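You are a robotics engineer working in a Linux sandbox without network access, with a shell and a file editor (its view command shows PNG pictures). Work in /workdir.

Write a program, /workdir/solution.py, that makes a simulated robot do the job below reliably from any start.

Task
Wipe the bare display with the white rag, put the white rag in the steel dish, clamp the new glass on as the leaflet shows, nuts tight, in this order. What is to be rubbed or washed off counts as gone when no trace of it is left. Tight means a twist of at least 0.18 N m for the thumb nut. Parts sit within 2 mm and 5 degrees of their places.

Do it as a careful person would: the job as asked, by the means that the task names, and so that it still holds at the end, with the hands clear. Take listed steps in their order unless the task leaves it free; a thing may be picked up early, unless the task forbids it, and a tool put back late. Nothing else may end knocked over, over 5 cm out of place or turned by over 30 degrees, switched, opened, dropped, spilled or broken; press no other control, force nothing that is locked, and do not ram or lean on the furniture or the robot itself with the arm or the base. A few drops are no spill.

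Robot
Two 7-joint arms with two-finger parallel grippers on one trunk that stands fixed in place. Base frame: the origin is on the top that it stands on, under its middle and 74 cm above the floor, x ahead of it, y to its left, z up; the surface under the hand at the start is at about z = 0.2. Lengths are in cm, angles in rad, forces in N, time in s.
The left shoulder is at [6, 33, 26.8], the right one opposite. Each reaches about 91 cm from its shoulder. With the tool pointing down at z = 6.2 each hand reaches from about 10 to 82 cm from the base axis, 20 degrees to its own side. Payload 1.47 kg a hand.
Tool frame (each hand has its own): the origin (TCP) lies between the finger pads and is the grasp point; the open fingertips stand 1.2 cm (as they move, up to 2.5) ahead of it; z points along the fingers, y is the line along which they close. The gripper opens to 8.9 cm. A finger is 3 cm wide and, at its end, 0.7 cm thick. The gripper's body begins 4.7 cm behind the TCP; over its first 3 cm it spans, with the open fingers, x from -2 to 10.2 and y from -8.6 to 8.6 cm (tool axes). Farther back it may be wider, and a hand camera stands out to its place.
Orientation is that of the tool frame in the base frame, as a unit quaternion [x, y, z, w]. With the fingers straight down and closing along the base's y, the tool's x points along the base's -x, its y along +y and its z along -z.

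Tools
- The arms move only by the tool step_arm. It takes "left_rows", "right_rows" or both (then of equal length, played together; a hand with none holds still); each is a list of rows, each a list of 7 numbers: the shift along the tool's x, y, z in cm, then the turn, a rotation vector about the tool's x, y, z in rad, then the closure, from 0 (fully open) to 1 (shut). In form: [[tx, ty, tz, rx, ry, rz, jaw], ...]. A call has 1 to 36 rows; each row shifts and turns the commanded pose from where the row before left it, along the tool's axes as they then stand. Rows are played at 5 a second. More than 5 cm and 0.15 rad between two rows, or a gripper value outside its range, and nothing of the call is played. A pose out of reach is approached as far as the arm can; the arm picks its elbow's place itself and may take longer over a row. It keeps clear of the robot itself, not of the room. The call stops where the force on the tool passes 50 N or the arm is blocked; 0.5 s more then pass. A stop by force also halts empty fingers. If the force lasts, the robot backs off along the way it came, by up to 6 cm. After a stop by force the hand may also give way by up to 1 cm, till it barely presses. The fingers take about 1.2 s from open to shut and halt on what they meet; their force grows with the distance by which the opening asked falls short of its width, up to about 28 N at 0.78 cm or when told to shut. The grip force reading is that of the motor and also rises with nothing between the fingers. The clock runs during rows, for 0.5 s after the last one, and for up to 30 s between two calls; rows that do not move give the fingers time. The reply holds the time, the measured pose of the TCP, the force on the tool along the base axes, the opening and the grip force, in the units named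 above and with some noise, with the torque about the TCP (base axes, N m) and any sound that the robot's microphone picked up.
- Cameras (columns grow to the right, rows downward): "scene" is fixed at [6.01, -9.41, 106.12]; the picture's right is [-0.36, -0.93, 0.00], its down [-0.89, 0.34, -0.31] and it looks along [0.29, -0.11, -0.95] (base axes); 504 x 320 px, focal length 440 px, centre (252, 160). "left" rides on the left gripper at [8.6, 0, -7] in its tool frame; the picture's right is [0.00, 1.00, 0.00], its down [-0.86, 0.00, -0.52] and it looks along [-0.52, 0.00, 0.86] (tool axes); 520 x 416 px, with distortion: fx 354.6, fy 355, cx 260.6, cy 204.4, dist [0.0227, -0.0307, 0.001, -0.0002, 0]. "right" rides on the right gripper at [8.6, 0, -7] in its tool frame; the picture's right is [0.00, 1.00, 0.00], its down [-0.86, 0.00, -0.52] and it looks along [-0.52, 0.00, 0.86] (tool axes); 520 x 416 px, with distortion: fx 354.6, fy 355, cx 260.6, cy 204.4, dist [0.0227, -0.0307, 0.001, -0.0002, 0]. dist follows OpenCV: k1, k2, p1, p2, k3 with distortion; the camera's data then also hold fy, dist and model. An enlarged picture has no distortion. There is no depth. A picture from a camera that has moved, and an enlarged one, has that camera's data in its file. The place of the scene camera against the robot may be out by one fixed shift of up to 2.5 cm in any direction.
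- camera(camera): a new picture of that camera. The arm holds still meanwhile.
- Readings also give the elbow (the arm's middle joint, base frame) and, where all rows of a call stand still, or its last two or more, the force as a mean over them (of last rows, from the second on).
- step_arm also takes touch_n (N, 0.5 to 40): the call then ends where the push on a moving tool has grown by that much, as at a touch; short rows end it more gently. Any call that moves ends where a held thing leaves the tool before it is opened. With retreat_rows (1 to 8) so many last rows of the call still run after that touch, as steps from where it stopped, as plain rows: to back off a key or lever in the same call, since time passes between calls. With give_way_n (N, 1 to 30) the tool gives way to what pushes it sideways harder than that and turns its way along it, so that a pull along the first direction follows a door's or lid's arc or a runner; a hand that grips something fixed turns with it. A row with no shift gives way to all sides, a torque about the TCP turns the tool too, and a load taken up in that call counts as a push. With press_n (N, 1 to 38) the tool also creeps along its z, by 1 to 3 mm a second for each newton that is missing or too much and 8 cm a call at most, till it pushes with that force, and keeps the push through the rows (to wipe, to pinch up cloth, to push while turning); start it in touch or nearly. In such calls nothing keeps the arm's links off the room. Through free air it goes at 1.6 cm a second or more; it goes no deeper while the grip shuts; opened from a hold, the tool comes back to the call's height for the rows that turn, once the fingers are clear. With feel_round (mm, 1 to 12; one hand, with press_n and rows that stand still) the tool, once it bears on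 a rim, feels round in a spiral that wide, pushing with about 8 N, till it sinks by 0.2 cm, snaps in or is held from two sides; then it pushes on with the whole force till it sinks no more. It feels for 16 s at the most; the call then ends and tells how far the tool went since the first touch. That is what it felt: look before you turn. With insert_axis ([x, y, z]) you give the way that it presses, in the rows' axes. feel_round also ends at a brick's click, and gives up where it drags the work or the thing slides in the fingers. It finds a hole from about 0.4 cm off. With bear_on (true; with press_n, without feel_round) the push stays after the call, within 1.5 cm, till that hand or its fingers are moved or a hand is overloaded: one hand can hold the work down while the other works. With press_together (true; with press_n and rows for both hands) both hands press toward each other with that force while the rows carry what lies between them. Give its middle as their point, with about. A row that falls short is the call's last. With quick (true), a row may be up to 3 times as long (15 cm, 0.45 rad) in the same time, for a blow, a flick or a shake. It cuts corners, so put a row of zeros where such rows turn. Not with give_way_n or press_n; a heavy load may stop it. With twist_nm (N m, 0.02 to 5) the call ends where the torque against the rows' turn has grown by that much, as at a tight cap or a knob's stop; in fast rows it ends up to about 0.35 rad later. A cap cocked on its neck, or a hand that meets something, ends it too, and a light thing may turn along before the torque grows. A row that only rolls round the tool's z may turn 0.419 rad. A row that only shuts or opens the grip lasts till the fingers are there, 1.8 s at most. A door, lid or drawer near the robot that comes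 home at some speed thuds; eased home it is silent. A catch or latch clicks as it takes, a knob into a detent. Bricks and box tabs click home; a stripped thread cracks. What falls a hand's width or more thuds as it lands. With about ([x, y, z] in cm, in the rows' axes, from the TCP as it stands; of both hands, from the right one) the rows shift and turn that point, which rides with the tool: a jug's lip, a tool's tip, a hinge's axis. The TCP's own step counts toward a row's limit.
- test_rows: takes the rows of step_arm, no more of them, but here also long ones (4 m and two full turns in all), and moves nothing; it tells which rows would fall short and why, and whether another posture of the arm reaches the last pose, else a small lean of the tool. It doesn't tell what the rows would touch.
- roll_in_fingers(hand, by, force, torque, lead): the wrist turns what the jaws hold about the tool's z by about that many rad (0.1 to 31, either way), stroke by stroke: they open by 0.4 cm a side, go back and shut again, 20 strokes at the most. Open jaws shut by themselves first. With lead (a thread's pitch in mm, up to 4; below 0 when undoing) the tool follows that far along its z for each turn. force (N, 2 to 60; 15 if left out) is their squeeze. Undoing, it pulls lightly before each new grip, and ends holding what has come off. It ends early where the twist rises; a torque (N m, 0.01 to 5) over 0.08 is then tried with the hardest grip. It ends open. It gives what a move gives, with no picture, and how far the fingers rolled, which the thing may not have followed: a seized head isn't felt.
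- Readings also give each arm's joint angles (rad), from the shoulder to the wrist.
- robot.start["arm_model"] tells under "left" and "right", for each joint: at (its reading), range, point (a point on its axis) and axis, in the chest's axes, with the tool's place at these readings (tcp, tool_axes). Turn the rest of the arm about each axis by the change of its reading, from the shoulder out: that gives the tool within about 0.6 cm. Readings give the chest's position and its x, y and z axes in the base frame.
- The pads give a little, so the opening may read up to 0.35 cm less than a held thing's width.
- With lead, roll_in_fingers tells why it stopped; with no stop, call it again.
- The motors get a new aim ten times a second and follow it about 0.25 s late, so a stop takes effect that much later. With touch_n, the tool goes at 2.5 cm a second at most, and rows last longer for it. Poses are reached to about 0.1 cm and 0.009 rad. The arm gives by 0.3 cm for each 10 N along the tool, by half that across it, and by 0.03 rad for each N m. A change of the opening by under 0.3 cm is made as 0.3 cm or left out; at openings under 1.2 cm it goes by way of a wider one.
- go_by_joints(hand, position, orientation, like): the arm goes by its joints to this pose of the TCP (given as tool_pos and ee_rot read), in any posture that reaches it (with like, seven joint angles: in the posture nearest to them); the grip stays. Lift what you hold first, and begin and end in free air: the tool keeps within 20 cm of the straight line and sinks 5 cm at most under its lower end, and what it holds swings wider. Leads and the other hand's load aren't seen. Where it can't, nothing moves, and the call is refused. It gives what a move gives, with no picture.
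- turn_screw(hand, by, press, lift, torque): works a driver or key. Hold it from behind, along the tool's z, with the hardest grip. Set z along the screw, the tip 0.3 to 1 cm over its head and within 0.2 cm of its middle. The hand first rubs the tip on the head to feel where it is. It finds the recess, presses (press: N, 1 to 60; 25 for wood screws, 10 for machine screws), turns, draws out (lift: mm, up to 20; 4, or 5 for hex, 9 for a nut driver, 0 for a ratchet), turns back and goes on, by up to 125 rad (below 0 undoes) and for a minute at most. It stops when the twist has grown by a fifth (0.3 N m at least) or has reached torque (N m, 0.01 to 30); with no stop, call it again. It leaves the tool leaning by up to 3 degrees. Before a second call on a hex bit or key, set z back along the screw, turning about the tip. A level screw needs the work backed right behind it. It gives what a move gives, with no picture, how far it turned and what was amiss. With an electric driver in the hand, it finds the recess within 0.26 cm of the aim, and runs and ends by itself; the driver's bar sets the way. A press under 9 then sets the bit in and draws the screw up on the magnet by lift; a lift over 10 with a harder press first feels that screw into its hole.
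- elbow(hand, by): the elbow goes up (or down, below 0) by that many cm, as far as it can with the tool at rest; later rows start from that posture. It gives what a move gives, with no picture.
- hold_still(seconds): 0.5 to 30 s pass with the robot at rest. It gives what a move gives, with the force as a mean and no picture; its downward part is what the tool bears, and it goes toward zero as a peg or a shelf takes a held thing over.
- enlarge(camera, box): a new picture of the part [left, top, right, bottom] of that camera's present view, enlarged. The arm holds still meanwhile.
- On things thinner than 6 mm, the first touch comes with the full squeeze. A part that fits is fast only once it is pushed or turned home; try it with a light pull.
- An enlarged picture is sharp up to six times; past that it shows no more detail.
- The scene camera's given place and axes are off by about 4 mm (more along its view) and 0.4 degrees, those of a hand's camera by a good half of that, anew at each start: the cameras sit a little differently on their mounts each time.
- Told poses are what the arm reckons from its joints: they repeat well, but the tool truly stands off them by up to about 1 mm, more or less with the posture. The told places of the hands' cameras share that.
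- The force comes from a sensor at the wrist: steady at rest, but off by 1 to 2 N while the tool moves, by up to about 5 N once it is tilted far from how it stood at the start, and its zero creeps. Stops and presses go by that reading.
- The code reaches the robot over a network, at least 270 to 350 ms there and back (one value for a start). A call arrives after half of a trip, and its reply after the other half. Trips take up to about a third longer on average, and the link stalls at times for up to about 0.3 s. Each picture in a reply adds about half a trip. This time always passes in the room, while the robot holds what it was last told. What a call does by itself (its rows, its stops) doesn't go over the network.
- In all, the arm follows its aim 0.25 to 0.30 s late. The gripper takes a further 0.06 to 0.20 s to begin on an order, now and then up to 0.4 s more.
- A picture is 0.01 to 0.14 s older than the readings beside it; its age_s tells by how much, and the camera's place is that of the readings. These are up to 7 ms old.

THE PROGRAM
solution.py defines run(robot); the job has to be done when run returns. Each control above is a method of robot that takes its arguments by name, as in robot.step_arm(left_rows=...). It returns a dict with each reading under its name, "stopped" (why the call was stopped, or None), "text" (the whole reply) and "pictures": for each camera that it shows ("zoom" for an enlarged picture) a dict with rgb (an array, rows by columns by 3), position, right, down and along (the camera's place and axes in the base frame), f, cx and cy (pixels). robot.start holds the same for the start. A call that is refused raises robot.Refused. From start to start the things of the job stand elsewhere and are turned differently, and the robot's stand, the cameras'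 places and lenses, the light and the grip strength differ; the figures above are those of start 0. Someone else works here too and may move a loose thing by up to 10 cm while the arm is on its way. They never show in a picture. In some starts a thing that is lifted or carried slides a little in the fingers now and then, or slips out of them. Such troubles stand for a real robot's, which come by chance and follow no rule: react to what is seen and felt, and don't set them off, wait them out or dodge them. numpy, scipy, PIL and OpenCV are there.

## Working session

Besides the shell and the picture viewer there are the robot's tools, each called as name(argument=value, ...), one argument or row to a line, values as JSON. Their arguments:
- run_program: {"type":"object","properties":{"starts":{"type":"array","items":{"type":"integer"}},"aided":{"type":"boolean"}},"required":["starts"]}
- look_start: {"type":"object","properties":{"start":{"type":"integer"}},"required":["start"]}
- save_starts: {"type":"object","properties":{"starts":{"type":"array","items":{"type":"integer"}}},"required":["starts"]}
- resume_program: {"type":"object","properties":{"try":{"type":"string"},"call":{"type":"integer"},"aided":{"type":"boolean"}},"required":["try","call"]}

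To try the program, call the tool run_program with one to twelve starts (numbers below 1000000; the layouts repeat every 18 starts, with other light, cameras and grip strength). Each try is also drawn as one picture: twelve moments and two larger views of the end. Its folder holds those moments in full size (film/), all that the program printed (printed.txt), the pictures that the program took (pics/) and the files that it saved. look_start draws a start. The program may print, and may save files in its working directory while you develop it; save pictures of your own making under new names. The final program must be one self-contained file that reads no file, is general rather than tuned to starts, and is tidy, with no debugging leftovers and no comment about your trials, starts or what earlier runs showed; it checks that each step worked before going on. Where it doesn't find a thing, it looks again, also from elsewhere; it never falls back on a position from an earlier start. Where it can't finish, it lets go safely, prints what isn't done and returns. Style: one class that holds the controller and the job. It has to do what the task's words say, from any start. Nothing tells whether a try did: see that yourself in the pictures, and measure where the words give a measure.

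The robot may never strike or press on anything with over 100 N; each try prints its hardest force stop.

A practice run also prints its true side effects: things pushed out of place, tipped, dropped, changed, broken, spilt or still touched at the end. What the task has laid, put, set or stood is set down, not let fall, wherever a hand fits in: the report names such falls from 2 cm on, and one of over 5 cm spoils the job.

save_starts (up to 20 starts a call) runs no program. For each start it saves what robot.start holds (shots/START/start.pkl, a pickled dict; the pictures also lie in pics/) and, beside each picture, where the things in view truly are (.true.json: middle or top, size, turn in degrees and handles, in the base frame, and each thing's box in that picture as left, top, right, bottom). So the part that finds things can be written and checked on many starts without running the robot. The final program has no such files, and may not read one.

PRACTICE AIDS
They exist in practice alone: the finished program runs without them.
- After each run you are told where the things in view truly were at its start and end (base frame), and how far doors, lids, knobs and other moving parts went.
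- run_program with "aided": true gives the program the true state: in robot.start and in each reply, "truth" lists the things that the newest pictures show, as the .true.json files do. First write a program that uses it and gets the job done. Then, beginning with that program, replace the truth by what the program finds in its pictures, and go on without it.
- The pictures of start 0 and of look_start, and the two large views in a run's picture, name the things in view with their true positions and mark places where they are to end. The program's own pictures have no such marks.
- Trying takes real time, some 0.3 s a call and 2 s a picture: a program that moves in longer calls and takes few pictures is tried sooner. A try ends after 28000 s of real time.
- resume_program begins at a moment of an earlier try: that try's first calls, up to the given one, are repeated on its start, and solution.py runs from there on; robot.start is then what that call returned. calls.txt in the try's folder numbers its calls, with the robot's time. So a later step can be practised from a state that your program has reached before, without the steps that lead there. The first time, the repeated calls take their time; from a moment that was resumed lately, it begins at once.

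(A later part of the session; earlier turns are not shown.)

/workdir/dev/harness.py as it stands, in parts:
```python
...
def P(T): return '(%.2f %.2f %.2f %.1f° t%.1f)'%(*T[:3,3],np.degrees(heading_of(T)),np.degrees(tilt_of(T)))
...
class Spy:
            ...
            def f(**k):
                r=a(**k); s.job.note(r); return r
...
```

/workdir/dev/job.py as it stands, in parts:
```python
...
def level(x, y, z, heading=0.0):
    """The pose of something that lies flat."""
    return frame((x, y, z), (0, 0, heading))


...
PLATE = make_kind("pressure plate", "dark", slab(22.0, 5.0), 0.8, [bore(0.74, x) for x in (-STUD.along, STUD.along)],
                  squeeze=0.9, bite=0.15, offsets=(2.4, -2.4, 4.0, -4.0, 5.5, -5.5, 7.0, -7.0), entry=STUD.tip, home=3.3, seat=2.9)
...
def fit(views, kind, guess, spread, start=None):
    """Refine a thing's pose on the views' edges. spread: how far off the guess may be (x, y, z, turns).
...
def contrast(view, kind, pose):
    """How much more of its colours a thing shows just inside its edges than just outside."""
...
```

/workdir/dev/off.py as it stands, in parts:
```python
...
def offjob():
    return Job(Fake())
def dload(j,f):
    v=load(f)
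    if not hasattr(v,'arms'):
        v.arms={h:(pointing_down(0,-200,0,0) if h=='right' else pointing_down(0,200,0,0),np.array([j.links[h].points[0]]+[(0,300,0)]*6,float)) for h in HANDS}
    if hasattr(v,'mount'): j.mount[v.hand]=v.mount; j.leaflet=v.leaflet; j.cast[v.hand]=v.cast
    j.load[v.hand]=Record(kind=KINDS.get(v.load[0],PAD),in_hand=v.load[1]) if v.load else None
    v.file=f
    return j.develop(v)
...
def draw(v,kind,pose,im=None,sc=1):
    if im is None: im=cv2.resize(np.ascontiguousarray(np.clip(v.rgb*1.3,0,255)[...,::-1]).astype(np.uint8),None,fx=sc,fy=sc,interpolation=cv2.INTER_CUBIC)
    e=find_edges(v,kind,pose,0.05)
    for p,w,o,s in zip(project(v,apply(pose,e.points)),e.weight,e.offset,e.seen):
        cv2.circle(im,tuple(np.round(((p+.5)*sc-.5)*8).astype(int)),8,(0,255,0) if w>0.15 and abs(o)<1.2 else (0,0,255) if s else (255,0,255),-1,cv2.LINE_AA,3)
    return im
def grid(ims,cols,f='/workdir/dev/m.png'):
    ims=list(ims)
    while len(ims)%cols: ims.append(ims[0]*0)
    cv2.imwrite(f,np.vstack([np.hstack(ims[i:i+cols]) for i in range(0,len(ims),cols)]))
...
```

run_program(
  starts=[400,401,402,403,404,405,406,407,408,409,410,411],
  aided=true,
)

```text
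start 400: the program ran to its end; ended at 970 s after 311 calls; force stops 0; side effects: none; picture: runs/027_start400/film.png
truly, at the start (base frame, cm): white rag middle [38.9, -31.4, 1.5], its own corners [[40.5, -28.7, 2.2], [41.4, -29.4, 1.6], [41.2, -29.4, 1.0], [39.9, -29.1, 0.5]], 31% lying open; bare display middle [20.9, -7.6, 1.5], turned -4.0 degrees; dish top [41.5, -19.8, 0.6], turned -90.0 degrees; end guide middle [42.7, -59.5, 0.8], turned -178.0 degrees; cover glass middle [21.8, 3.4, 1.4], turned -4.0 degrees; silicone pad middle [40.4, -43.2, 0.6], turned 169.0 degrees; pressure plate middle [20.1, -56.4, 0.6], turned 10.0 degrees; nylon washer middle [26.3, -67.7, 0.5], turned -171.0 degrees; nylon washer middle [45.2, -67.3, 0.5], turned 40.0 degrees; thumb nut middle [19.1, -19.7, 0.7], turned 140.0 degrees; thumb nut middle [41.8, 7.6, 0.9], turned 42.0 degrees; leaflet middle [62.8, -18.5, 13.5], turned -90.0 degrees; steel dish middle [41.5, -19.8, 1.3], turned -90.0 degrees; glass rest middle [21.4, -1.6, 0.8], turned -94.0 degrees; stock carton middle [65.1, 26.4, 7.5], turned 3.0 degrees
truly, at the end (base frame, cm): white rag middle [42.0, -19.4, 1.8], its own corners [[41.6, -23.0, 2.2], [39.0, -20.4, 3.1], [37.5, -18.7, 0.9], [41.2, -15.8, 1.1]], 46% lying open; bare display middle [28.0, -25.1, 2.0], turned -90.0 degrees; dish top [41.5, -19.8, 0.6], turned -90.0 degrees; silicone pad middle [28.0, -25.0, 2.6], turned 89.0 degrees; pressure plate middle [28.0, -25.0, 3.3], turned 90.0 degrees; thumb nut middle [28.0, -34.6, 5.0], turned -129.0 degrees; thumb nut middle [28.0, -15.4, 4.9], turned -159.0 degrees
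The job is done.

start 401: the program ran to its end; ended at 902 s after 298 calls; force stops 0; side effects: none; picture: runs/027_start401/film.png
truly, at the start (base frame, cm): white rag middle [38.9, -26.3, 1.5], its own corners [[40.6, -23.7, 2.2], [41.4, -24.4, 1.6], [41.2, -24.4, 1.0], [39.9, -24.1, 0.5]], 31% lying open; bare display middle [23.1, -2.0, 1.5], turned -16.0 degrees; dish top [42.9, -11.6, 0.6], turned 78.0 degrees; end guide middle [48.1, -54.6, 0.8], turned 160.0 degrees; cover glass middle [26.1, 8.6, 1.4], turned -16.0 degrees; silicone pad middle [37.7, -39.7, 0.6], turned -85.0 degrees; pressure plate middle [19.5, -45.9, 0.6], turned -97.0 degrees; nylon washer middle [45.0, -24.9, 0.5], turned 22.0 degrees; nylon washer middle [35.7, -64.8, 0.3], turned -153.0 degrees; thumb nut middle [26.2, 20.7, 0.9], turned -111.0 degrees; thumb nut middle [39.9, 11.8, 0.9], turned -20.0 degrees; steel dish middle [42.9, -11.6, 1.3], turned 78.0 degrees; leaflet middle [63.4, -11.7, 13.5], turned -83.0 degrees; glass rest middle [24.7, 3.8, 0.8], turned -106.0 degrees
truly, at the end (base frame, cm): white rag middle [43.5, -9.6, 1.5], its own corners [[47.8, -7.9, 2.1], [47.2, -8.3, 2.8], [42.9, -13.9, 1.6], [43.6, -13.9, 1.2]], 55% lying open; dish top [42.9, -11.6, 0.6], turned 78.0 degrees; end guide middle [28.0, -26.6, 2.0], turned -90.0 degrees; cover glass middle [28.0, -20.1, 2.2], turned -90.0 degrees; silicone pad middle [28.0, -20.0, 2.6], turned -91.0 degrees; pressure plate middle [28.0, -20.0, 3.3], turned -90.0 degrees; nylon washer middle [28.0, -10.4, 4.0], turned 8.0 degrees; thumb nut middle [28.0, -10.4, 4.9], turned -89.0 degrees; thumb nut middle [28.0, -29.6, 5.0], turned 120.0 degrees; stock carton middle [65.1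, 31.4, 7.5], turned 3.0 degrees; stock carton middle [65.3, 31.7, 4.5], turned 0.0 degrees
Mishap: the display slipped out of the fingers.
The job is done.

start 402: the program ran to its end; ended at 978 s after 315 calls; force stops 0; side effects: none; picture: runs/027_start402/film.png
truly, at the start (base frame, cm): white rag middle [33.9, -31.4, 1.5], its own corners [[35.5, -28.7, 2.2], [36.4, -29.4, 1.6], [36.2, -29.4, 1.0], [34.9, -29.1, 0.5]], 31% lying open; bare display middle [17.1, -1.6, 1.5], turned 1.0 degrees; dish top [36.5, -19.8, 0.6], turned -90.0 degrees; end guide middle [42.0, -62.2, 0.8], turned -79.0 degrees; cover glass middle [16.9, 9.4, 1.4], turned 1.0 degrees; silicone pad middle [24.5, -44.9, 0.6], turned -82.0 degrees; pressure plate middle [15.4, -61.6, 0.6], turned -177.0 degrees; nylon washer middle [33.1, -43.6, 0.5], turned 71.0 degrees; thumb nut middle [32.8, -3.9, 0.9], turned 105.0 degrees; thumb nut middle [27.8, 0.9, 0.9], turned 0.0 degrees; leaflet middle [57.5, -16.5, 13.5], turned -85.0 degrees; steel dish middle [36.5, -19.8, 1.3], turned -90.0 degrees; glass rest middle [17.0, 4.4, 0.8], turned -89.0 degrees; stock carton middle [60.1, 26.4, 7.5], turned 3.0 degrees
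truly, at the end (base frame, cm): white rag middle [36.8, -17.9, 1.5], its own corners [[40.7, -15.1, 1.9], [40.2, -15.8, 2.7], [37.2, -22.3, 1.8], [37.8, -21.9, 1.1]], 54% lying open; bare display middle [23.0, -25.0, 2.0], turned -90.0 degrees; dish top [36.5, -19.8, 0.6], turned -90.0 degrees; end guide middle [23.0, -31.5, 2.0], turned -91.0 degrees; cover glass middle [23.0, -25.0, 2.2], turned 91.0 degrees; silicone pad middle [23.0, -24.9, 2.6], turned -90.0 degrees; pressure plate middle [23.0, -25.0, 3.3], turned -90.0 degrees; thumb nut middle [23.0, -34.6, 5.0], turned 129.0 degrees; thumb nut middle [23.0, -15.4, 4.9], turned -111.0 degrees; stock carton middle [60.1, 26.4, 7.5], turned 3.0 degrees; stock carton middle [60.3, 26.7, 4.5], turned 0.0 degrees; stock carton middle [60.5, 27.0, 1.5], turned -2.0 degrees; steel dish middle [36.5, -19.8, 1.3], turned -90.0 degrees
Mishap: the washer does not sit well in the fingers.
The job is done.

start 403: the program ran to its end; ended at 935 s after 297 calls; force stops 0; side effects: none; picture: runs/027_start403/film.png
truly, at the start (base frame, cm): white rag middle [38.9, -21.4, 1.5], its own corners [[40.6, -18.7, 2.2], [41.4, -19.4, 1.6], [41.2, -19.4, 1.0], [39.9, -19.1, 0.5]], 31% lying open; bare display middle [29.6, 9.2, 1.5], turned 23.0 degrees; dish top [41.5, -9.8, 0.6], turned -90.0 degrees; end guide middle [23.1, -55.1, 0.8], turned -136.0 degrees; cover glass middle [25.2, 19.3, 1.4], turned 23.0 degrees; silicone pad middle [38.8, -32.7, 0.6], turned -115.0 degrees; pressure plate middle [19.7, -34.1, 0.6], turned -88.0 degrees; nylon washer middle [44.5, -44.9, 0.5], turned 93.0 degrees; nylon washer middle [31.8, -49.5, 0.5], turned -41.0 degrees; thumb nut middle [33.5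, 0.3, 0.9], turned 75.0 degrees; thumb nut middle [42.0, 7.1, 0.9], turned 33.0 degrees; steel dish middle [41.5, -9.8, 1.3], turned -90.0 degrees; glass rest middle [27.2, 14.7, 0.8], turned -67.0 degrees; leaflet middle [65.3, -14.0, 13.5], turned -94.0 degrees
truly, at the end (base frame, cm): white rag middle [40.9, -10.9, 1.9], its own corners [[44.0, -8.3, 3.1], [42.6, -11.3, 2.8], [42.7, -13.3, 2.2], [43.4, -14.0, 1.4]], 40% lying open; dish top [41.5, -9.8, 0.6], turned -90.0 degrees; end guide middle [28.0, -21.6, 2.0], turned -90.0 degrees; silicone pad middle [28.0, -15.0, 2.6], turned -90.0 degrees; pressure plate middle [27.9, -15.0, 3.3], turned -90.0 degrees; thumb nut middle [28.0, -24.6, 4.9], turned 84.0 degrees; thumb nut middle [28.0, -5.4, 4.9], turned -130.0 degrees; glass rest middle [27.2, 14.7, 0.8], turned -67.0 degrees; stock carton middle [65.1, 36.4, 7.5], turned 3.0 degrees; stock carton middle [65.3, 36.7, 4.5], turned 0.0 degrees; stock carton middle [65.5, 37.0, 1.5], turned -2.0 degrees
Mishap: the pad slipped out of the fingers.
The job is done.

start 404: the program ran to its end; ended at 868 s after 284 calls; force stops 0; side effects: none; picture: runs/027_start404/film.png
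truly, at the start (base frame, cm): white rag middle [38.9, -26.4, 1.5], its own corners [[40.5, -23.7, 2.2], [41.4, -24.4, 1.6], [41.2, -24.4, 1.0], [39.9, -24.1, 0.5]], 31% lying open; bare display middle [24.1, -0.9, 1.5], turned -14.0 degrees; dish top [42.5, -8.4, 0.6], turned -179.0 degrees; end guide middle [44.4, -33.3, 0.8], turned 25.0 degrees; cover glass middle [26.8, 9.8, 1.4], turned -14.0 degrees; silicone pad middle [40.2, -44.1, 0.6], turned -22.0 degrees; pressure plate middle [19.6, -54.9, 0.6], turned -121.0 degrees; nylon washer middle [38.1, -60.6, 0.5], turned 148.0 degrees; thumb nut middle [40.5, 4.5, 0.9], turned 125.0 degrees; steel dish middle [42.5, -8.4, 1.3], turned -179.0 degrees; glass rest middle [25.6, 4.9, 0.8], turned -104.0 degrees; leaflet middle [64.2, -18.1, 13.5], turned -98.0 degrees
truly, at the end (base frame, cm): white rag middle [44.3, -8.4, 1.9], its own corners [[48.0, -11.4, 2.1], [46.0, -11.6, 3.3], [40.8, -9.5, 2.9], [41.0, -10.0, 0.9]], 46% lying open; bare display middle [28.0, -20.1, 2.0], turned -90.0 degrees; dish top [42.5, -8.4, 0.6], turned -179.0 degrees; end guide middle [28.0, -26.6, 2.0], turned -90.0 degrees; silicone pad middle [28.0, -20.0, 2.6], turned -90.0 degrees; pressure plate middle [28.0, -20.0, 3.3], turned -90.0 degrees; thumb nut middle [28.0, -29.6, 5.0], turned 170.0 degrees; thumb nut middle [28.0, -10.4, 4.9], turned -58.0 degrees; stock carton middle [65.1, 31.4, 7.5], turned 3.0 degrees; stock carton middle [65.3, 31.7, 4.5], turned 0.0 degrees
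The job is done.

start 405: the program ran to its end; ended at 867 s after 276 calls; force stops 0; side effects: none; picture: runs/027_start405/film.png
truly, at the start (base frame, cm): white rag middle [38.9, -31.4, 1.5], its own corners [[40.5, -28.7, 2.2], [41.4, -29.4, 1.6], [41.2, -29.4, 1.0], [39.9, -29.1, 0.5]], 31% lying open; bare display middle [23.6, -3.2, 1.5], turned 10.0 degrees; dish top [39.6, -18.7, 0.6], turned -80.0 degrees; end guide middle [42.3, -67.3, 0.8], turned 36.0 degrees; cover glass middle [21.6, 7.6, 1.4], turned 10.0 degrees; silicone pad middle [39.8, -43.8, 0.6], turned -94.0 degrees; pressure plate middle [28.7, -59.0, 0.6], turned 88.0 degrees; nylon washer middle [53.3, -44.5, 0.5], turned -148.0 degrees; thumb nut middle [34.4, -3.4, 0.9], turned 92.0 degrees; thumb nut middle [38.9, -5.5, 0.9], turned -86.0 degrees; steel dish middle [39.6, -18.7, 1.3], turned -80.0 degrees; glass rest middle [22.5, 2.7, 0.8], turned -80.0 degrees; leaflet middle [63.9, -17.6, 13.5], turned -96.0 degrees
truly, at the end (base frame, cm): white rag middle [40.7, -20.8, 1.6], its own corners [[39.4, -24.8, 2.8], [39.2, -24.5, 3.3], [37.2, -17.9, 1.8], [37.6, -18.3, 1.1]], 52% lying open; bare display middle [28.0, -25.1, 2.0], turned -90.0 degrees; dish top [39.6, -18.7, 0.6], turned -80.0 degrees; nylon washer middle [28.1, -15.4, 4.0], turned -41.0 degrees; thumb nut middle [28.0, -15.4, 4.9], turned -111.0 degrees; thumb nut middle [28.0, -34.6, 5.0], turned 72.0 degrees
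The job is done.

start 406: the program ran to its end; ended at 894 s after 292 calls; force stops 0; side effects: none; picture: runs/027_start406/film.png
truly, at the start (base frame, cm): white rag middle [38.9, -26.4, 1.5], its own corners [[40.5, -23.7, 2.2], [41.4, -24.4, 1.6], [41.2, -24.4, 1.0], [39.9, -24.1, 0.5]], 31% lying open; bare display middle [27.9, 0.8, 1.5], turned 24.0 degrees; dish top [41.5, -14.8, 0.6], turned -90.0 degrees; end guide middle [41.0, -42.4, 0.8], turned -4.0 degrees; cover glass middle [23.5, 10.8, 1.4], turned 24.0 degrees; silicone pad middle [32.8, -41.3, 0.6], turned -96.0 degrees; pressure plate middle [22.6, -53.2, 0.6], turned 103.0 degrees; nylon washer middle [49.6, -32.9, 0.5], turned -119.0 degrees; nylon washer middle [31.8, -57.8, 0.5], turned -159.0 degrees; thumb nut middle [43.4, 9.8, 0.9], turned -111.0 degrees; thumb nut middle [40.5, -2.2, 0.9], turned 111.0 degrees; steel dish middle [41.5, -14.8, 1.3], turned -90.0 degrees; glass rest middle [25.5, 6.3, 0.8], turned -66.0 degrees; leaflet middle [65.1, -22.6, 13.5], turned -93.0 degrees
truly, at the end (base frame, cm): white rag middle [40.9, -15.7, 1.3], its own corners [[43.1, -11.8, 1.7], [42.4, -12.2, 3.2], [43.4, -18.9, 1.9], [43.7, -19.2, 1.0]], 55% lying open; dish top [41.5, -14.8, 0.6], turned -90.0 degrees; end guide middle [28.0, -26.6, 2.0], turned -90.0 degrees; cover glass middle [28.0, -20.1, 2.2], turned 90.0 degrees; silicone pad middle [28.0, -20.1, 2.6], turned -91.0 degrees; pressure plate middle [27.9, -20.1, 3.3], turned 90.0 degrees; nylon washer middle [27.9, -10.4, 4.0], turned -149.0 degrees; thumb nut middle [28.0, -10.4, 4.9], turned -101.0 degrees; thumb nut middle [28.0, -29.6, 5.0], turned -106.0 degrees; stock carton middle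 [65.1, 31.4, 7.5], turned 3.0 degrees; stock carton middle [65.3, 31.7, 4.5], turned 0.0 degrees
Mishap: the fingers met something at the end guide.
The job is done.

start 407: the program ran to its end; ended at 954 s after 316 calls; force stops 0; side effects: none; picture: runs/027_start407/film.png
truly, at the start (base frame, cm): white rag middle [38.9, -26.3, 1.5], its own corners [[40.6, -23.7, 2.2], [41.4, -24.4, 1.6], [41.2, -24.4, 1.0], [39.9, -24.1, 0.5]], 31% lying open; bare display middle [20.2, 2.6, 1.5], turned -13.0 degrees; dish top [41.5, -14.8, 0.6], turned -90.0 degrees; end guide middle [35.1, -59.5, 0.8], turned -66.0 degrees; cover glass middle [22.6, 13.3, 1.4], turned -13.0 degrees; silicone pad middle [45.2, -41.6, 0.6], turned 129.0 degrees; pressure plate middle [19.6, -58.3, 0.6], turned 133.0 degrees; nylon washer middle [48.1, -56.0, 0.5], turned 157.0 degrees; thumb nut middle [36.7, 17.2, 0.9], turned 102.0 degrees; thumb nut middle [22.1, -6.9, 0.9], turned -56.0 degrees; leaflet middle [64.3, -27.4, 13.5], turned -88.0 degrees; steel dish middle [41.5, -14.8, 1.3], turned -90.0 degrees; glass rest middle [21.5, 8.5, 0.8], turned -103.0 degrees
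truly, at the end (base frame, cm): white rag middle [42.3, -14.2, 1.3], its own corners [[46.0, -12.6, 2.6], [45.7, -12.7, 3.1], [41.7, -18.6, 1.5], [42.4, -18.5, 1.1]], 55% lying open; dish top [41.5, -14.8, 0.6], turned -90.0 degrees; end guide middle [28.0, -26.5, 2.0], turned -90.0 degrees; silicone pad middle [27.9, -20.0, 2.6], turned 89.0 degrees; pressure plate middle [28.1, -19.9, 3.3], turned 90.0 degrees; nylon washer middle [28.0, -10.4, 4.0], turned -165.0 degrees; thumb nut middle [28.0, -10.4, 4.9], turned 101.0 degrees; thumb nut middle [28.0, -29.6, 5.0], turned 50.0 degrees; stock carton middle [65.1, 31.4, 7.5], turned 3.0 degrees; stock carton middle [65.3, 31.7, 4.5], turned 0.0 degrees
Mishap: the washer slipped out of the fingers.
Mishap: the washer slipped out of the fingers.
The job is done.

start 408: the program ran to its end; ended at 960 s after 306 calls; force stops 0; side effects: none; picture: runs/027_start408/film.png
truly, at the start (base frame, cm): white rag middle [38.9, -21.4, 1.5], its own corners [[40.6, -18.7, 2.2], [41.4, -19.4, 1.6], [41.2, -19.4, 1.0], [39.9, -19.1, 0.5]], 31% lying open; bare display middle [24.4, 1.8, 1.5], turned 17.0 degrees; dish top [41.5, -9.8, 0.6], turned -90.0 degrees; end guide middle [47.0, -45.8, 0.8], turned 50.0 degrees; cover glass middle [21.3, 12.3, 1.4], turned 17.0 degrees; silicone pad middle [35.6, -36.0, 0.6], turned -113.0 degrees; pressure plate middle [24.7, -41.2, 0.6], turned -86.0 degrees; nylon washer middle [45.3, -21.4, 0.5], turned 79.0 degrees; nylon washer middle [39.3, -26.2, 0.5], turned -143.0 degrees; thumb nut middle [19.3, -18.8, 0.8], turned 79.0 degrees; thumb nut middle [45.1, 1.0, 0.9], turned -46.0 degrees; steel dish middle [41.5, -9.8, 1.3], turned -90.0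 degrees; leaflet middle [63.0, -8.0, 13.5], turned -80.0 degrees; glass rest middle [22.7, 7.5, 0.8], turned -73.0 degrees
truly, at the end (base frame, cm): white rag middle [41.4, -9.6, 1.3], its own corners [[45.5, -7.3, 1.4], [45.0, -7.5, 2.2], [41.6, -13.9, 1.5], [42.0, -14.0, 1.0]], 55% lying open; bare display middle [28.0, -15.1, 2.0], turned -90.0 degrees; dish top [41.5, -9.8, 0.6], turned -90.0 degrees; end guide middle [28.0, -21.6, 2.0], turned -90.0 degrees; cover glass middle [28.0, -15.0, 2.2], turned 90.0 degrees; silicone pad middle [28.1, -15.1, 2.6], turned -91.0 degrees; pressure plate middle [28.0, -15.1, 3.3], turned -90.0 degrees; thumb nut middle [28.0, -24.6, 5.0], turned 158.0 degrees; thumb nut middle [28.0, -5.4, 4.9], turned 160.0 degrees; stock carton middle [65.3, 36.7, 4.5], turned 0.0 degrees; stock carton middle [65.5, 37.0, 1.5], turned -2.0 degrees
Mishap: the glass does not sit in its place.
Mishap: the nut could not be turned: it turns too hard, or the strokes slip, at about 0.21 N m.
The job is done.

start 409: the program ran to its end; ended at 954 s after 318 calls; force stops 0; side effects: none; picture: runs/027_start409/film.png
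truly, at the start (base frame, cm): white rag middle [33.9, -26.4, 1.5], its own corners [[35.5, -23.7, 2.2], [36.4, -24.4, 1.6], [36.2, -24.4, 1.0], [34.9, -24.1, 0.5]], 31% lying open; bare display middle [17.8, 0.0, 1.5], turned 12.0 degrees; dish top [36.5, -14.8, 0.6], turned -90.0 degrees; end guide middle [36.7, -34.2, 0.8], turned 88.0 degrees; cover glass middle [15.5, 10.7, 1.4], turned 12.0 degrees; silicone pad middle [37.4, -56.5, 0.6], turned 94.0 degrees; pressure plate middle [17.2, -48.2, 0.6], turned -100.0 degrees; nylon washer middle [26.2, -54.5, 0.5], turned -86.0 degrees; nylon washer middle [31.4, -45.3, 0.5], turned -173.0 degrees; thumb nut middle [34.7, 22.3, 0.9], turned -3.0 degrees; thumb nut middle [14.7, -17.3, 0.9], turned -105.0 degrees; steel dish middle [36.5, -14.8, 1.3], turned -90.0 degrees; leaflet middle [55.9, -32.8, 13.5], turned -92.0 degrees; glass rest middle [16.5, 5.8, 0.8], turned -78.0 degrees
truly, at the end (base frame, cm): white rag middle [35.8, -15.1, 1.3], its own corners [[38.2, -11.0, 1.5], [37.6, -11.7, 3.0], [38.2, -18.6, 1.8], [38.6, -18.6, 1.0]], 55% lying open; dish top [36.5, -14.8, 0.6], turned -90.0 degrees; end guide middle [23.0, -26.6, 2.0], turned -90.0 degrees; silicone pad middle [23.0, -20.0, 2.6], turned 90.0 degrees; pressure plate middle [22.9, -20.0, 3.4], turned -90.0 degrees; nylon washer middle [23.0, -10.4, 3.9], turned -143.0 degrees; thumb nut middle [23.0, -10.4, 4.9], turned -87.0 degrees; thumb nut middle [23.0, -29.6, 5.0], turned -53.0 degrees; stock carton middle [60.1, 31.4, 7.5], turned 3.0 degrees; stock carton middle [60.3, 31.7, 4.5], turned 0.0 degrees; stock carton middle [60.5, 32.0, 1.5], turned -2.0 degrees
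Mishap: the end guide slipped out of the fingers.
Mishap: the nut hangs askew in the fingers.
The job is done.

start 410: the program ran to its end; ended at 928 s after 297 calls; force stops 0; side effects: none; picture: runs/027_start410/film.png
truly, at the start (base frame, cm): white rag middle [33.9, -21.3, 1.5], its own corners [[35.6, -18.7, 2.2], [36.4, -19.4, 1.6], [36.2, -19.4, 1.0], [34.9, -19.1, 0.5]], 31% lying open; bare display middle [28.3, 7.0, 1.5], turned 31.0 degrees; dish top [36.1, -10.9, 0.6], turned -18.0 degrees; end guide middle [39.8, -43.7, 0.8], turned -175.0 degrees; cover glass middle [22.6, 16.4, 1.4], turned 31.0 degrees; silicone pad middle [27.3, -40.3, 0.6], turned -94.0 degrees; pressure plate middle [18.0, -47.7, 0.6], turned -87.0 degrees; nylon washer middle [17.0, -2.6, 0.5], turned -121.0 degrees; nylon washer middle [38.3, -53.1, 0.5], turned -129.0 degrees; thumb nut middle [14.8, -15.5, 0.9], turned -29.0 degrees; thumb nut middle [44.6, 6.3, 0.9], turned -127.0 degrees; glass rest middle [25.2, 12.1, 0.8], turned -59.0 degrees; steel dish middle [36.1, -10.9, 1.3], turned -18.0 degrees; leaflet middle [59.5, -13.7, 13.5], turned -93.0 degrees
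truly, at the end (base frame, cm): white rag middle [36.5, -11.2, 1.3], its own corners [[33.7, -7.5, 1.3], [33.9, -8.0, 2.1], [40.7, -10.6, 1.8], [40.9, -10.2, 1.1]], 55% lying open; bare display middle [23.0, -15.1, 2.0], turned -90.0 degrees; dish top [36.1, -10.9, 0.6], turned -18.0 degrees; end guide middle [23.0, -21.5, 2.0], turned -90.0 degrees; cover glass middle [23.0, -15.1, 2.2], turned 90.0 degrees; silicone pad middle [23.0, -15.0, 2.6], turned -90.0 degrees; pressure plate middle [23.0, -15.0, 3.4], turned -90.0 degrees; thumb nut middle [23.0, -24.6, 5.0], turned -101.0 degrees; thumb nut middle [23.0, -5.4, 4.9], turned -73.0 degrees; stock carton middle [60.1, 36.4, 7.5], turned 3.0 degrees; stock carton middle [60.3, 36.7, 4.5], turned 0.0 degrees; stock carton middle [60.5, 37.0, 1.5], turned -2.0 degrees; glass rest middle [25.2, 12.1, 0.8], turned -59.0 degrees
Mishap: the display slipped out of the fingers.
The job is done.

start 411: the program ran to its end; ended at 1336 s after 396 calls; force stops 0; side effects: none; picture: runs/027_start411/film.png
truly, at the start (base frame, cm): white rag middle [38.9, -26.4, 1.5], its own corners [[40.5, -23.7, 2.2], [41.4, -24.4, 1.6], [41.2, -24.4, 1.0], [39.9, -24.1, 0.5]], 31% lying open; bare display middle [26.7, -0.6, 1.5], turned -13.0 degrees; dish top [41.5, -14.8, 0.6], turned -90.0 degrees; end guide middle [46.0, -61.6, 0.8], turned -14.0 degrees; cover glass middle [29.3, 10.1, 1.4], turned -13.0 degrees; silicone pad middle [41.4, -42.4, 0.6], turned 31.0 degrees; pressure plate middle [23.0, -48.8, 0.6], turned -118.0 degrees; nylon washer middle [40.6, -31.7, 0.5], turned 1.0 degrees; thumb nut middle [47.6, -2.9, 0.9], turned 118.0 degrees; thumb nut middle [53.4, 0.3, 0.9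], turned 134.0 degrees; steel dish middle [41.5, -14.8, 1.3], turned -90.0 degrees; leaflet middle [62.5, -25.6, 13.5], turned -94.0 degrees; glass rest middle [28.1, 5.2, 0.8], turned -103.0 degrees
truly, at the end (base frame, cm): white rag middle [41.7, -14.7, 1.3], its own corners [[45.5, -12.0, 1.5], [45.0, -12.3, 2.2], [42.1, -19.1, 1.6], [42.7, -19.0, 0.9]], 56% lying open; dish top [41.5, -14.8, 0.6], turned -90.0 degrees; end guide middle [27.9, -26.6, 2.0], turned -90.0 degrees; cover glass middle [28.0, -20.0, 2.2], turned -91.0 degrees; silicone pad middle [28.0, -20.0, 2.6], turned 89.0 degrees; pressure plate middle [28.0, -20.1, 3.3], turned -90.0 degrees; nylon washer middle [28.0, -10.4, 4.0], turned 1.0 degrees; thumb nut middle [28.0, -29.6, 5.0], turned -121.0 degrees; thumb nut middle [28.0, -10.4, 4.9], turned 19.0 degrees; stock carton middle [65.1, 31.4, 7.5], turned 3.0 degrees; stock carton middle [65.3, 31.7, 4.5], turned 0.0 degrees
Mishap: the pressure plate slipped out of the fingers.
Mishap: the pressure plate could not be taken up.
Mishap: the washer slipped out of the fingers.
Mishap: the nut could not be turned: it turns too hard, or the strokes slip, at about 0.25 N m.
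The job is done.
```

```bash
cd /workdir; cat > dev/lg.sh <<'E'
# lg.sh RUN pattern-of-step  : print the log of steps with a mishap
awk '/\] ==/{if(m)printf "%s",b; b="";m=0} {sub(/\| *[0-9]+\]/,"]"); gsub(/ +/," "); sub(/; the commanded pose is now the measured one/,""); sub(/the held thing left the tool/,"left"); b=b substr($0,1,'${2:-150}') "\n"} /^Mishap/{m=1} END{if(m)printf "%s",b}' /workdir/runs/$1/log.txt
E
for s in 411 408 406; do echo "#### $s"; sh dev/lg.sh 027_start$s | grep -v "roll \|lower to"; done
```

```text
#### 411
[ 338.7] == place_on_jig plate #9
[ 343.2] spot 40 pressure plate 1.0 True (23.06 -48.79 0.23 61.7° t0.1) 0.85+0.97/0.90 TRUE [23.0, -48.8] [0.2, 1.0] y-118.0 t0
[ 343.2] take ('right', 'folded') (21.80 -50.76 2.61 -118.5° t0.0) open 6.4 merit 2.91 off 2.4 
[ 352.6] grip 4.99 20.0 (21.96 -50.87 2.71 -118.5° t0.1) [-0.7, 0.5, 0.8]
[ 354.4] hold 41 (0.06 -0.04 -0.14 -0.0° t0.2) 0.94/0.57 at (23.08 -48.77 7.34 61.4° t0.3) TRUE [23.0, -48.8] [7.4, 8.2] y-119.0 t0
[ 359.1] hold 42 (0.00 0.01 -0.07 0.8° t1.0) 0.70/0.58 at (28.05 -19.92 6.15 90.6° t0.9) TRUE [28.0, -20.1] [5.1, 7.2] y-90.0 t4
[ 363.0] LOST in step_arm stopped in row 7 (right hand): left [[28.0, 48.02, 22.0], [28.1, -22.46, 7.6]] [6.01, 4.08]
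Mishap: the pressure plate slipped out of the fingers.
[ 372.4] spot 43 pressure plate 12.0 False U (28.13 -19.97 0.20 90.1° t0.0) 0.64+0.65/0.57 0.64+0.43/0.32 
[ 381.8] spot 44 pressure plate 14.0 False U (28.13 -19.97 0.20 90.1° t0.0) 0.62+0.67/0.74 0.64+0.58/0.77 
[ 381.8] spot 44 pressure plate None False U (28.13 -19.97 0.20 90.1° t0.0) 0.58+0.36/0.85 
[ 393.0] spot 45 pressure plate 14.0 False U (28.13 -19.97 0.20 90.1° t0.0) 0.62+0.76/0.74 0.65+0.61/0.71 
[ 393.0] spot 45 pressure plate None False U (28.13 -19.97 0.20 90.1° t0.0) 0.58+0.36/0.85 
[ 403.8] spot 46 pressure plate 14.0 True U (27.98 -20.82 2.32 88.6° t6.6) 0.69+0.89/0.67 0.69+0.72/0.68 TRUE [28.0, -20.0] [2.9, 3.7] y-90.0 t0
[ 414.5] spot 47 pressure plate 12.0 False U (27.98 -20.82 2.32 88.6° t6.6) 0.78+0.30/0.26 0.41+0.45/0.88 
[ 421.0] spot 48 pressure plate 14.0 False U (27.98 -20.82 2.32 88.6° t6.6) 0.63+0.70/0.72 0.60+0.61/0.69 
[ 421.0] spot 48 pressure plate None False U (27.98 -20.82 2.32 88.6° t6.6) 0.55+0.41/0.77 
[ 432.1] spot 49 pressure plate 14.0 False U (27.98 -20.82 2.32 88.6° t6.6) 0.66+0.42/0.49 0.78+0.00/0.00 
[ 432.1] spot 49 pressure plate None False U (27.98 -20.82 2.32 88.6° t6.6) 0.78+0.00/0.00 
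[ 442.9] spot 50 pressure plate 14.0 True U (27.97 -20.83 2.35 88.6° t7.0) 0.71+0.89/0.67 0.69+0.62/0.68 TRUE [28.0, -20.0] [2.9, 3.7] y-90.0 t0
[ 453.4] spot 51 pressure plate 12.0 False U (27.97 -20.83 2.35 88.6° t7.0) 0.68+0.84/0.71 0.58+0.48/0.67 
[ 460.1] spot 52 pressure plate 14.0 False U (27.97 -20.83 2.35 88.6° t7.0) 0.58+0.66/0.74 0.59+0.56/0.82 
[ 460.1] spot 52 pressure plate None False U (27.97 -20.83 2.35 88.6° t7.0) 0.52+0.21/0.91 
[ 471.6] spot 53 pressure plate 14.0 False U (27.97 -20.83 2.35 88.6° t7.0) 0.64+0.78/0.74 0.63+0.70/0.71 
[ 471.6] spot 53 pressure plate None False U (27.97 -20.83 2.35 88.6° t7.0) 0.54+0.00/0.00 
[ 483.2] spot 54 pressure plate 14.0 False U (27.97 -20.83 2.35 88.6° t7.0) 0.62+0.74/0.72 0.59+0.64/0.70 
[ 483.2] spot 54 pressure plate None False U (27.97 -20.83 2.35 88.6° t7.0) 0.56+0.26/0.77 
[ 494.5] spot 55 pressure plate 14.0 False U (27.97 -20.83 2.35 88.6° t7.0) 0.78+0.00/0.00 0.75+0.00/0.00 
[ 494.5] spot 55 pressure plate None False U (27.97 -20.83 2.35 88.6° t7.0) 0.59+0.39/0.91 
[ 506.0] spot 56 pressure plate 14.0 True U (27.96 -20.58 2.46 88.7° t4.9) 0.70+0.87/0.67 0.70+0.61/0.65 TRUE [28.0, -20.0] [2.9, 3.7] y-90.0 t0
[ 517.0] spot 57 pressure plate 12.0 False U (27.96 -20.58 2.46 88.7° t4.9) 0.74+0.68/0.52 0.57+0.55/0.68 
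[ 523.4] spot 58 pressure plate 14.0 False U (27.96 -20.58 2.46 88.7° t4.9) 0.58+0.62/0.74 0.58+0.56/0.80 
[ 523.4] spot 58 pressure plate None False U (27.96 -20.58 2.46 88.7° t4.9) 0.51+0.18/0.91 
[ 534.8] spot 59 pressure plate 14.0 False U (27.96 -20.58 2.46 88.7° t4.9) 0.63+0.76/0.74 0.63+0.47/0.48 
[ 534.8] spot 59 pressure plate None False U (27.96 -20.58 2.46 88.7° t4.9) 0.74+0.00/0.00 
[ 546.6] spot 60 pressure plate 14.0 False U (27.96 -20.58 2.46 88.7° t4.9) 0.62+0.69/0.72 0.59+0.61/0.70 
[ 546.6] spot 60 pressure plate None False U (27.96 -20.58 2.46 88.7° t4.9) 0.56+0.25/0.77 
[ 558.2] spot 61 pressure plate 14.0 False U (27.96 -20.58 2.46 88.7° t4.9) 0.76+0.00/0.00 0.76+0.00/0.00 
[ 558.2] spot 61 pressure plate None False U (27.96 -20.58 2.46 88.7° t4.9) 0.66+0.00/0.00 
[ 569.8] spot 62 pressure plate 14.0 True U (27.97 -20.87 2.35 88.3° t7.4) 0.70+0.88/0.67 0.67+0.67/0.68 TRUE [28.0, -20.0] [2.9, 3.7] y-90.0 t0
[ 581.2] spot 63 pressure plate 12.0 False U (27.97 -20.87 2.35 88.3° t7.4) 0.60+0.31/0.74 0.43+0.43/0.85 
[ 588.4] spot 64 pressure plate 14.0 False U (27.97 -20.87 2.35 88.3° t7.4) 0.62+0.71/0.71 0.60+0.61/0.69 
[ 588.4] spot 64 pressure plate None False U (27.97 -20.87 2.35 88.3° t7.4) 0.55+0.40/0.77 
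[ 599.9] spot 65 pressure plate 14.0 False U (27.97 -20.87 2.35 88.3° t7.4) 0.62+0.60/0.74 0.68+0.48/0.85 
[ 599.9] spot 65 pressure plate None False U (27.97 -20.87 2.35 88.3° t7.4) 0.77+0.00/0.00 
[ 611.5] spot 66 pressure plate 14.0 True U (28.01 -20.51 2.58 88.6° t5.4) 0.70+0.89/0.67 0.67+0.65/0.68 TRUE [28.0, -20.0] [2.9, 3.7] y-90.0 t0
[ 623.5] spot 67 pressure plate 12.0 False U (28.01 -20.51 2.58 88.6° t5.4) 0.65+0.82/0.73 0.54+0.55/0.69 
[ 630.4] spot 68 pressure plate 14.0 False U (28.01 -20.51 2.58 88.6° t5.4) 0.58+0.64/0.72 0.58+0.64/0.76 
[ 630.4] spot 68 pressure plate None False U (28.01 -20.51 2.58 88.6° t5.4) 0.53+0.17/0.92 
[ 642.5] spot 69 pressure plate 14.0 False U (28.01 -20.51 2.58 88.6° t5.4) 0.66+0.78/0.73 0.61+0.57/0.77 
[ 642.5] spot 69 pressure plate None False U (28.01 -20.51 2.58 88.6° t5.4) 0.54+0.00/0.00 
[ 654.3] spot 70 pressure plate 14.0 False U (28.01 -20.51 2.58 88.6° t5.4) 0.62+0.68/0.72 0.60+0.62/0.70 
[ 654.3] spot 70 pressure plate None False U (28.01 -20.51 2.58 88.6° t5.4) 0.56+0.28/0.78 
[ 666.6] spot 71 pressure plate 14.0 False U (28.01 -20.51 2.58 88.6° t5.4) 0.66+0.43/0.49 0.73+0.00/0.00 
[ 666.6] spot 71 pressure plate None False U (28.01 -20.51 2.58 88.6° t5.4) 0.77+0.00/0.00 
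[ 678.4] spot 72 pressure plate 14.0 True U (27.98 -20.62 2.37 88.6° t5.4) 0.70+0.87/0.67 0.69+0.67/0.68 TRUE [28.0, -20.0] [2.9, 3.7] y-90.0 t0
[ 692.2] spot 73 pressure plate 12.0 False U (27.98 -20.62 2.37 88.6° t5.4) 0.40+0.54/0.58 0.79+0.00/0.00 
[ 701.7] spot 74 pressure plate 14.0 False U (27.98 -20.62 2.37 88.6° t5.4) 0.62+0.71/0.72 0.60+0.61/0.70 
[ 701.7] spot 74 pressure plate None False U (27.98 -20.62 2.37 88.6° t5.4) 0.55+0.29/0.78 
[ 713.2] spot 75 pressure plate 14.0 False U (27.98 -20.62 2.37 88.6° t5.4) 0.78+0.00/0.00 0.77+0.00/0.00 
[ 713.2] spot 75 pressure plate None False U (27.98 -20.62 2.37 88.6° t5.4) 0.59+0.39/0.91 
[ 725.0] spot 76 pressure plate 14.0 True U (27.88 -20.65 2.15 88.8° t4.6) 0.71+0.87/0.67 0.69+0.67/0.68 TRUE [28.0, -20.0] [2.9, 3.7] y-90.0 t0
[ 735.9] spot 77 pressure plate 12.0 True U (28.08 -19.99 2.92 89.7° t0.2) 0.69+0.76/0.90 0.66+0.62/0.76 TRUE [28.0, -20.0] [2.9, 3.7] y-90.0 t0
Mishap: the pressure plate could not be taken up.
[ 743.3] spot 78 pressure plate 12.0 True U (28.08 -20.05 2.93 89.7° t0.4) 0.71+0.83/0.92 0.64+0.60/0.77 TRUE [28.0, -20.0] [2.9, 3.7] y-90.0 t0
[ 743.3] take ('right', 'folded') (28.10 -17.59 5.33 89.7° t0.0) open 6.4 merit 2.99 off 2.4 
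[ 755.4] grip 4.99 20.0 (28.06 -17.65 5.40 89.6° t0.1) [-0.5, 0.2, 0.9]
[ 757.0] hold 79 (0.20 -0.10 -0.01 -0.1° t0.1) 1.00/0.57 at (28.13 -19.89 7.41 89.5° t0.2) TRUE [28.0, -20.0] [7.4, 8.2] y-90.0 t0
[ 760.5] hold 80 (-0.05 0.06 -0.04 0.0° t0.1) 0.96/0.57 at (28.03 -19.96 6.16 90.0° t0.3) TRUE [27.9, -20.1] [6.2, 7.0] y-90.0 t0
[ 770.0] sits 81 True (-0.06 -0.03 0.00 0.1° t0.1) 0.81/0.91 TRUE [28.0, -20.1] [2.9, 3.7] y-90.0 t0
[ 770.0] == place_on_jig washer #10
[ 777.4] spot 82 washer 1.0 True (27.68 -63.45 0.17 0.0° t0.2) 0.97+0.88/1.00 0.09+0.00/1.00 TRUE [27.6, -63.5] [-0.1, 0.8] y55.0 t8
[ 777.4] take ('right', 'folded') (27.45 -63.39 2.72 15.0° t0.0) open 3.4 merit 1.43 off -0.0 FEEL 
[ 788.7] grip 2.03 22.9 (27.63 -63.40 2.72 15.2° t0.2) [0.0, 0.8, 3.2]
[ 790.5] hold 83 (-0.17 0.04 0.04 -0.0° t4.2) 0.83/1.00 at (27.51 -63.45 7.12 15.0° t4.1) TRUE [27.6, -63.4] [7.0, 8.1] y54.0 t12
[ 793.2] LOST in go_by_joints stopped (right hand): left [[27.97, 48.07, 22.0], [30.82, -57.71, 10.13]] [6.01, 1.4]
Mishap: the washer slipped out of the fingers.
[ 796.1] spot 84 washer 12.0 True (29.45 -57.17 0.23 27.4° t0.1) 0.93+0.90/1.00 0.85+0.46/1.00 TRUE [29.4, -57.2] [0.2, 0.7] y92.0 t0
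[ 800.1] spot 85 washer 1.0 True (29.47 -57.18 0.25 27.4° t0.1) 0.99+0.92/1.00 0.00+0.00/0.92 TRUE [29.4, -57.2] [0.2, 0.7] y92.0 t0
[ 800.1] take ('right', 'folded') (29.45 -57.17 2.72 27.4° t0.0) open 3.4 merit 3.84 off -0.0 FEEL 
[ 811.4] grip 1.92 13.9 (29.47 -57.25 2.76 27.5° t0.1) [0.0, 0.8, 3.6]
[ 813.2] hold 86 (-0.19 0.00 -0.02 -0.0° t1.0) 0.94/1.00 at (29.31 -57.21 7.27 27.7° t0.9) TRUE [29.3, -57.2] [7.2, 7.8] y104.0 t0
[ 819.6] hold 87 (-0.08 -0.09 -0.02 -0.0° t1.0) 0.88/1.00 at (28.17 -29.63 6.23 89.8° t0.9) TRUE [28.1, -29.6] [6.3, 6.8] y166.0 t0
[ 828.6] sits 88 True (0.06 -0.04 0.08 0.0° t0.3) 0.85/1.00 TRUE [28.0, -29.5] [3.7, 4.2] y157.0 t0
[1250.7] == secure_nut nut #16
Mishap: the nut could not be turned: it turns too hard, or the strokes slip, at about 0.25 N m.
[1309.1] sits 101 True (-0.01 0.03 0.16 -0.0° t0.2) 0.90/1.00 TRUE [28.0, -29.6] [4.3, 5.7] y-121.0 t0
#### 408
[ 283.9] == place_on_jig glass #7
[ 295.4] spot 33 glass 1.0 True (21.19 12.35 1.22 16.6° t0.4) 0.96+1.00/1.00 0.38+0.29/1.00 TRUE [21.3, 12.3] [1.3, 1.5] y17.0 t0
[ 295.4] take ('left', 'upright') (20.91 12.24 3.17 -163.4° t0.0) open 7.1 merit 3.76 off 0.0 
[ 304.3] grip 5.68 16.8 (21.15 12.34 3.18 -163.2° t0.1) [-0.7, 0.8, 3.4]
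[ 306.0] hold 34 (0.09 0.04 -0.08 -0.1° t0.2) 0.93/1.00 at (21.27 12.43 7.86 16.7° t0.2) TRUE [21.3, 12.4] [7.9, 8.1] y17.0 t0
[ 312.0] hold 35 (0.07 0.02 0.03 0.0° t0.2) 0.99/1.00 at (27.89 -14.95 3.07 89.9° t0.1) TRUE [27.9, -15.0] [3.1, 3.2] y90.0 t0
[ 333.0] FELT {'the left tool went since the first touch': [-0.2, 0.05, -0.18]}
[ 336.3] sits 36 False (-0.02 0.13 0.19 -1.3° t2.3) 0.98/1.00 TRUE [27.9, -15.1] [2.1, 2.8] y89.0 t2
Mishap: the glass does not sit in its place.
[ 339.4] spot 37 glass 12.0 True U (27.82 -15.06 2.31 88.5° t2.4) 0.52+0.89/1.00 0.50+0.27/1.00 TRUE [27.9, -15.1] [2.1, 2.8] y89.0 t2
[ 339.4] take ('left', 'upright') (27.82 -14.97 4.33 -91.4° t2.3) open 7.1 merit 2.84 off 0.0 FEEL 
[ 353.2] grip 5.72 18.9 (27.83 -14.95 4.38 -91.3° t2.3) [0.0, 0.0, 0.0]
[ 354.6] hold 38 (0.02 0.05 0.04 -0.8° t0.8) 0.96/1.00 at (27.73 -15.01 7.83 87.9° t2.6) TRUE [27.8, -15.0] [7.6, 8.3] y88.0 t2
[ 359.3] hold 39 (-0.02 0.00 0.02 0.0° t0.8) 0.99/1.00 at (27.93 -14.98 3.04 89.9° t1.0) TRUE [28.0, -15.0] [3.0, 3.3] y90.0 t1
[ 372.6] STOPPED step_arm stopped in row 3 (left hand): it sank and bears again, or is held from two sides
[ 372.6] FELT {'the left tool went since the first touch': [-0.12, 0.33, -0.14]}
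[ 375.8] sits 40 True (0.08 0.05 -0.04 -0.1° t0.1) 0.99/1.00 TRUE [27.9, -15.0] [2.1, 2.3] y90.0 t0
[ 860.8] == secure_nut nut #16
Mishap: the nut could not be turned: it turns too hard, or the strokes slip, at about 0.21 N m.
[ 922.2] sits 65 True (-0.02 -0.03 0.15 -0.0° t0.7) 0.94/1.00 TRUE [28.0, -24.6] [4.2, 5.7] y158.0 t0
#### 406
[ 212.0] == place_on_jig guide #5
[ 221.7] spot 24 end guide 1.0 True (40.86 -42.28 0.18 176.3° t0.1) 0.90+0.94/1.00 TRUE [41.0, -42.4] [0.2, 1.4] y-4.0 t0
[ 221.7] take ('right', 'folded') (40.84 -42.05 2.39 -3.9° t0.0) open 8.2 merit 3.81 off 0.0 
Mishap: the fingers met something at the end guide.
[ 235.4] spot 25 end guide 12.0 True (37.84 -49.23 0.21 174.0° t0.1) 0.73+0.89/0.96 0.68+0.33/0.98 TRUE [37.9, -49.3] [0.2, 1.4] y-6.0 t0
[ 239.8] spot 26 end guide 1.0 True (37.81 -49.21 0.18 173.9° t0.2) 0.90+0.93/1.00 TRUE [37.9, -49.3] [0.2, 1.4] y-6.0 t0
[ 239.8] take ('right', 'folded') (37.84 -49.23 2.39 -6.0° t0.0) open 8.2 merit 4.19 off 0.0 
[ 248.7] grip 6.8 15.6 (37.86 -49.17 2.38 -6.1° t0.1) [0.6, -0.5, 0.8]
[ 250.3] hold 27 (0.08 -0.06 -0.01 0.5° t0.8) 0.84/1.00 at (37.72 -49.14 7.58 174.4° t0.8) TRUE [37.9, -49.2] [7.6, 8.8] y-6.0 t0
[ 260.3] hold 28 (-0.01 0.10 0.04 -0.2° t0.5) 0.89/1.00 at (27.83 -26.35 3.16 89.9° t0.5) TRUE [27.9, -26.5] [3.1, 4.4] y-90.0 t0
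[ 268.1] sits 29 True (-0.01 -0.03 0.03 0.1° t0.3) 0.95/1.00 TRUE [28.0, -26.6] [1.4, 2.6] y-90.0 t0
```

```bash
cd /workdir/dev && cat > m8.py <<'E'
from off import *
j=offjob(); ims=[]
for n in (42,43,44,45,46,47):
    v=dload(j,glob.glob(f'/workdir/runs/027_start411/v{n:03d}_*')[0])
    g=v.jig@level(0,0,2.9); f=fit([v],PLATE,g,(0.3,0.3,0.2,.03,.03,.03)); print(n,P(f.pose),f.support,f.seen,contrast(v,PLATE,f.pose))
    ims.append(draw(v,PLATE,f.pose))
grid(ims,3)
E
python3 m8.py
```

```text
42 (28.11 -19.84 2.91 90.0° t0.3) 0.10457516339869281 0.9107142857142857 0.0952380895614624
43 (28.11 -19.87 2.90 89.7° t0.1) 0.7647058823529411 0.9107142857142857 0.676392138004303
44 (28.05 -20.03 2.99 90.0° t1.1) 0.76 0.7440476190476191 0.6120811104774475
45 (28.05 -19.92 2.94 89.5° t0.4) 0.7723577235772358 0.7321428571428571 0.5435666441917419
46 (28.09 -19.99 2.86 89.6° t0.4) 0.9026548672566371 0.6726190476190477 0.5846584439277649
47 (28.08 -19.92 2.91 89.5° t0.7) 0.8547008547008547 0.6964285714285714 0.5202558040618896
```

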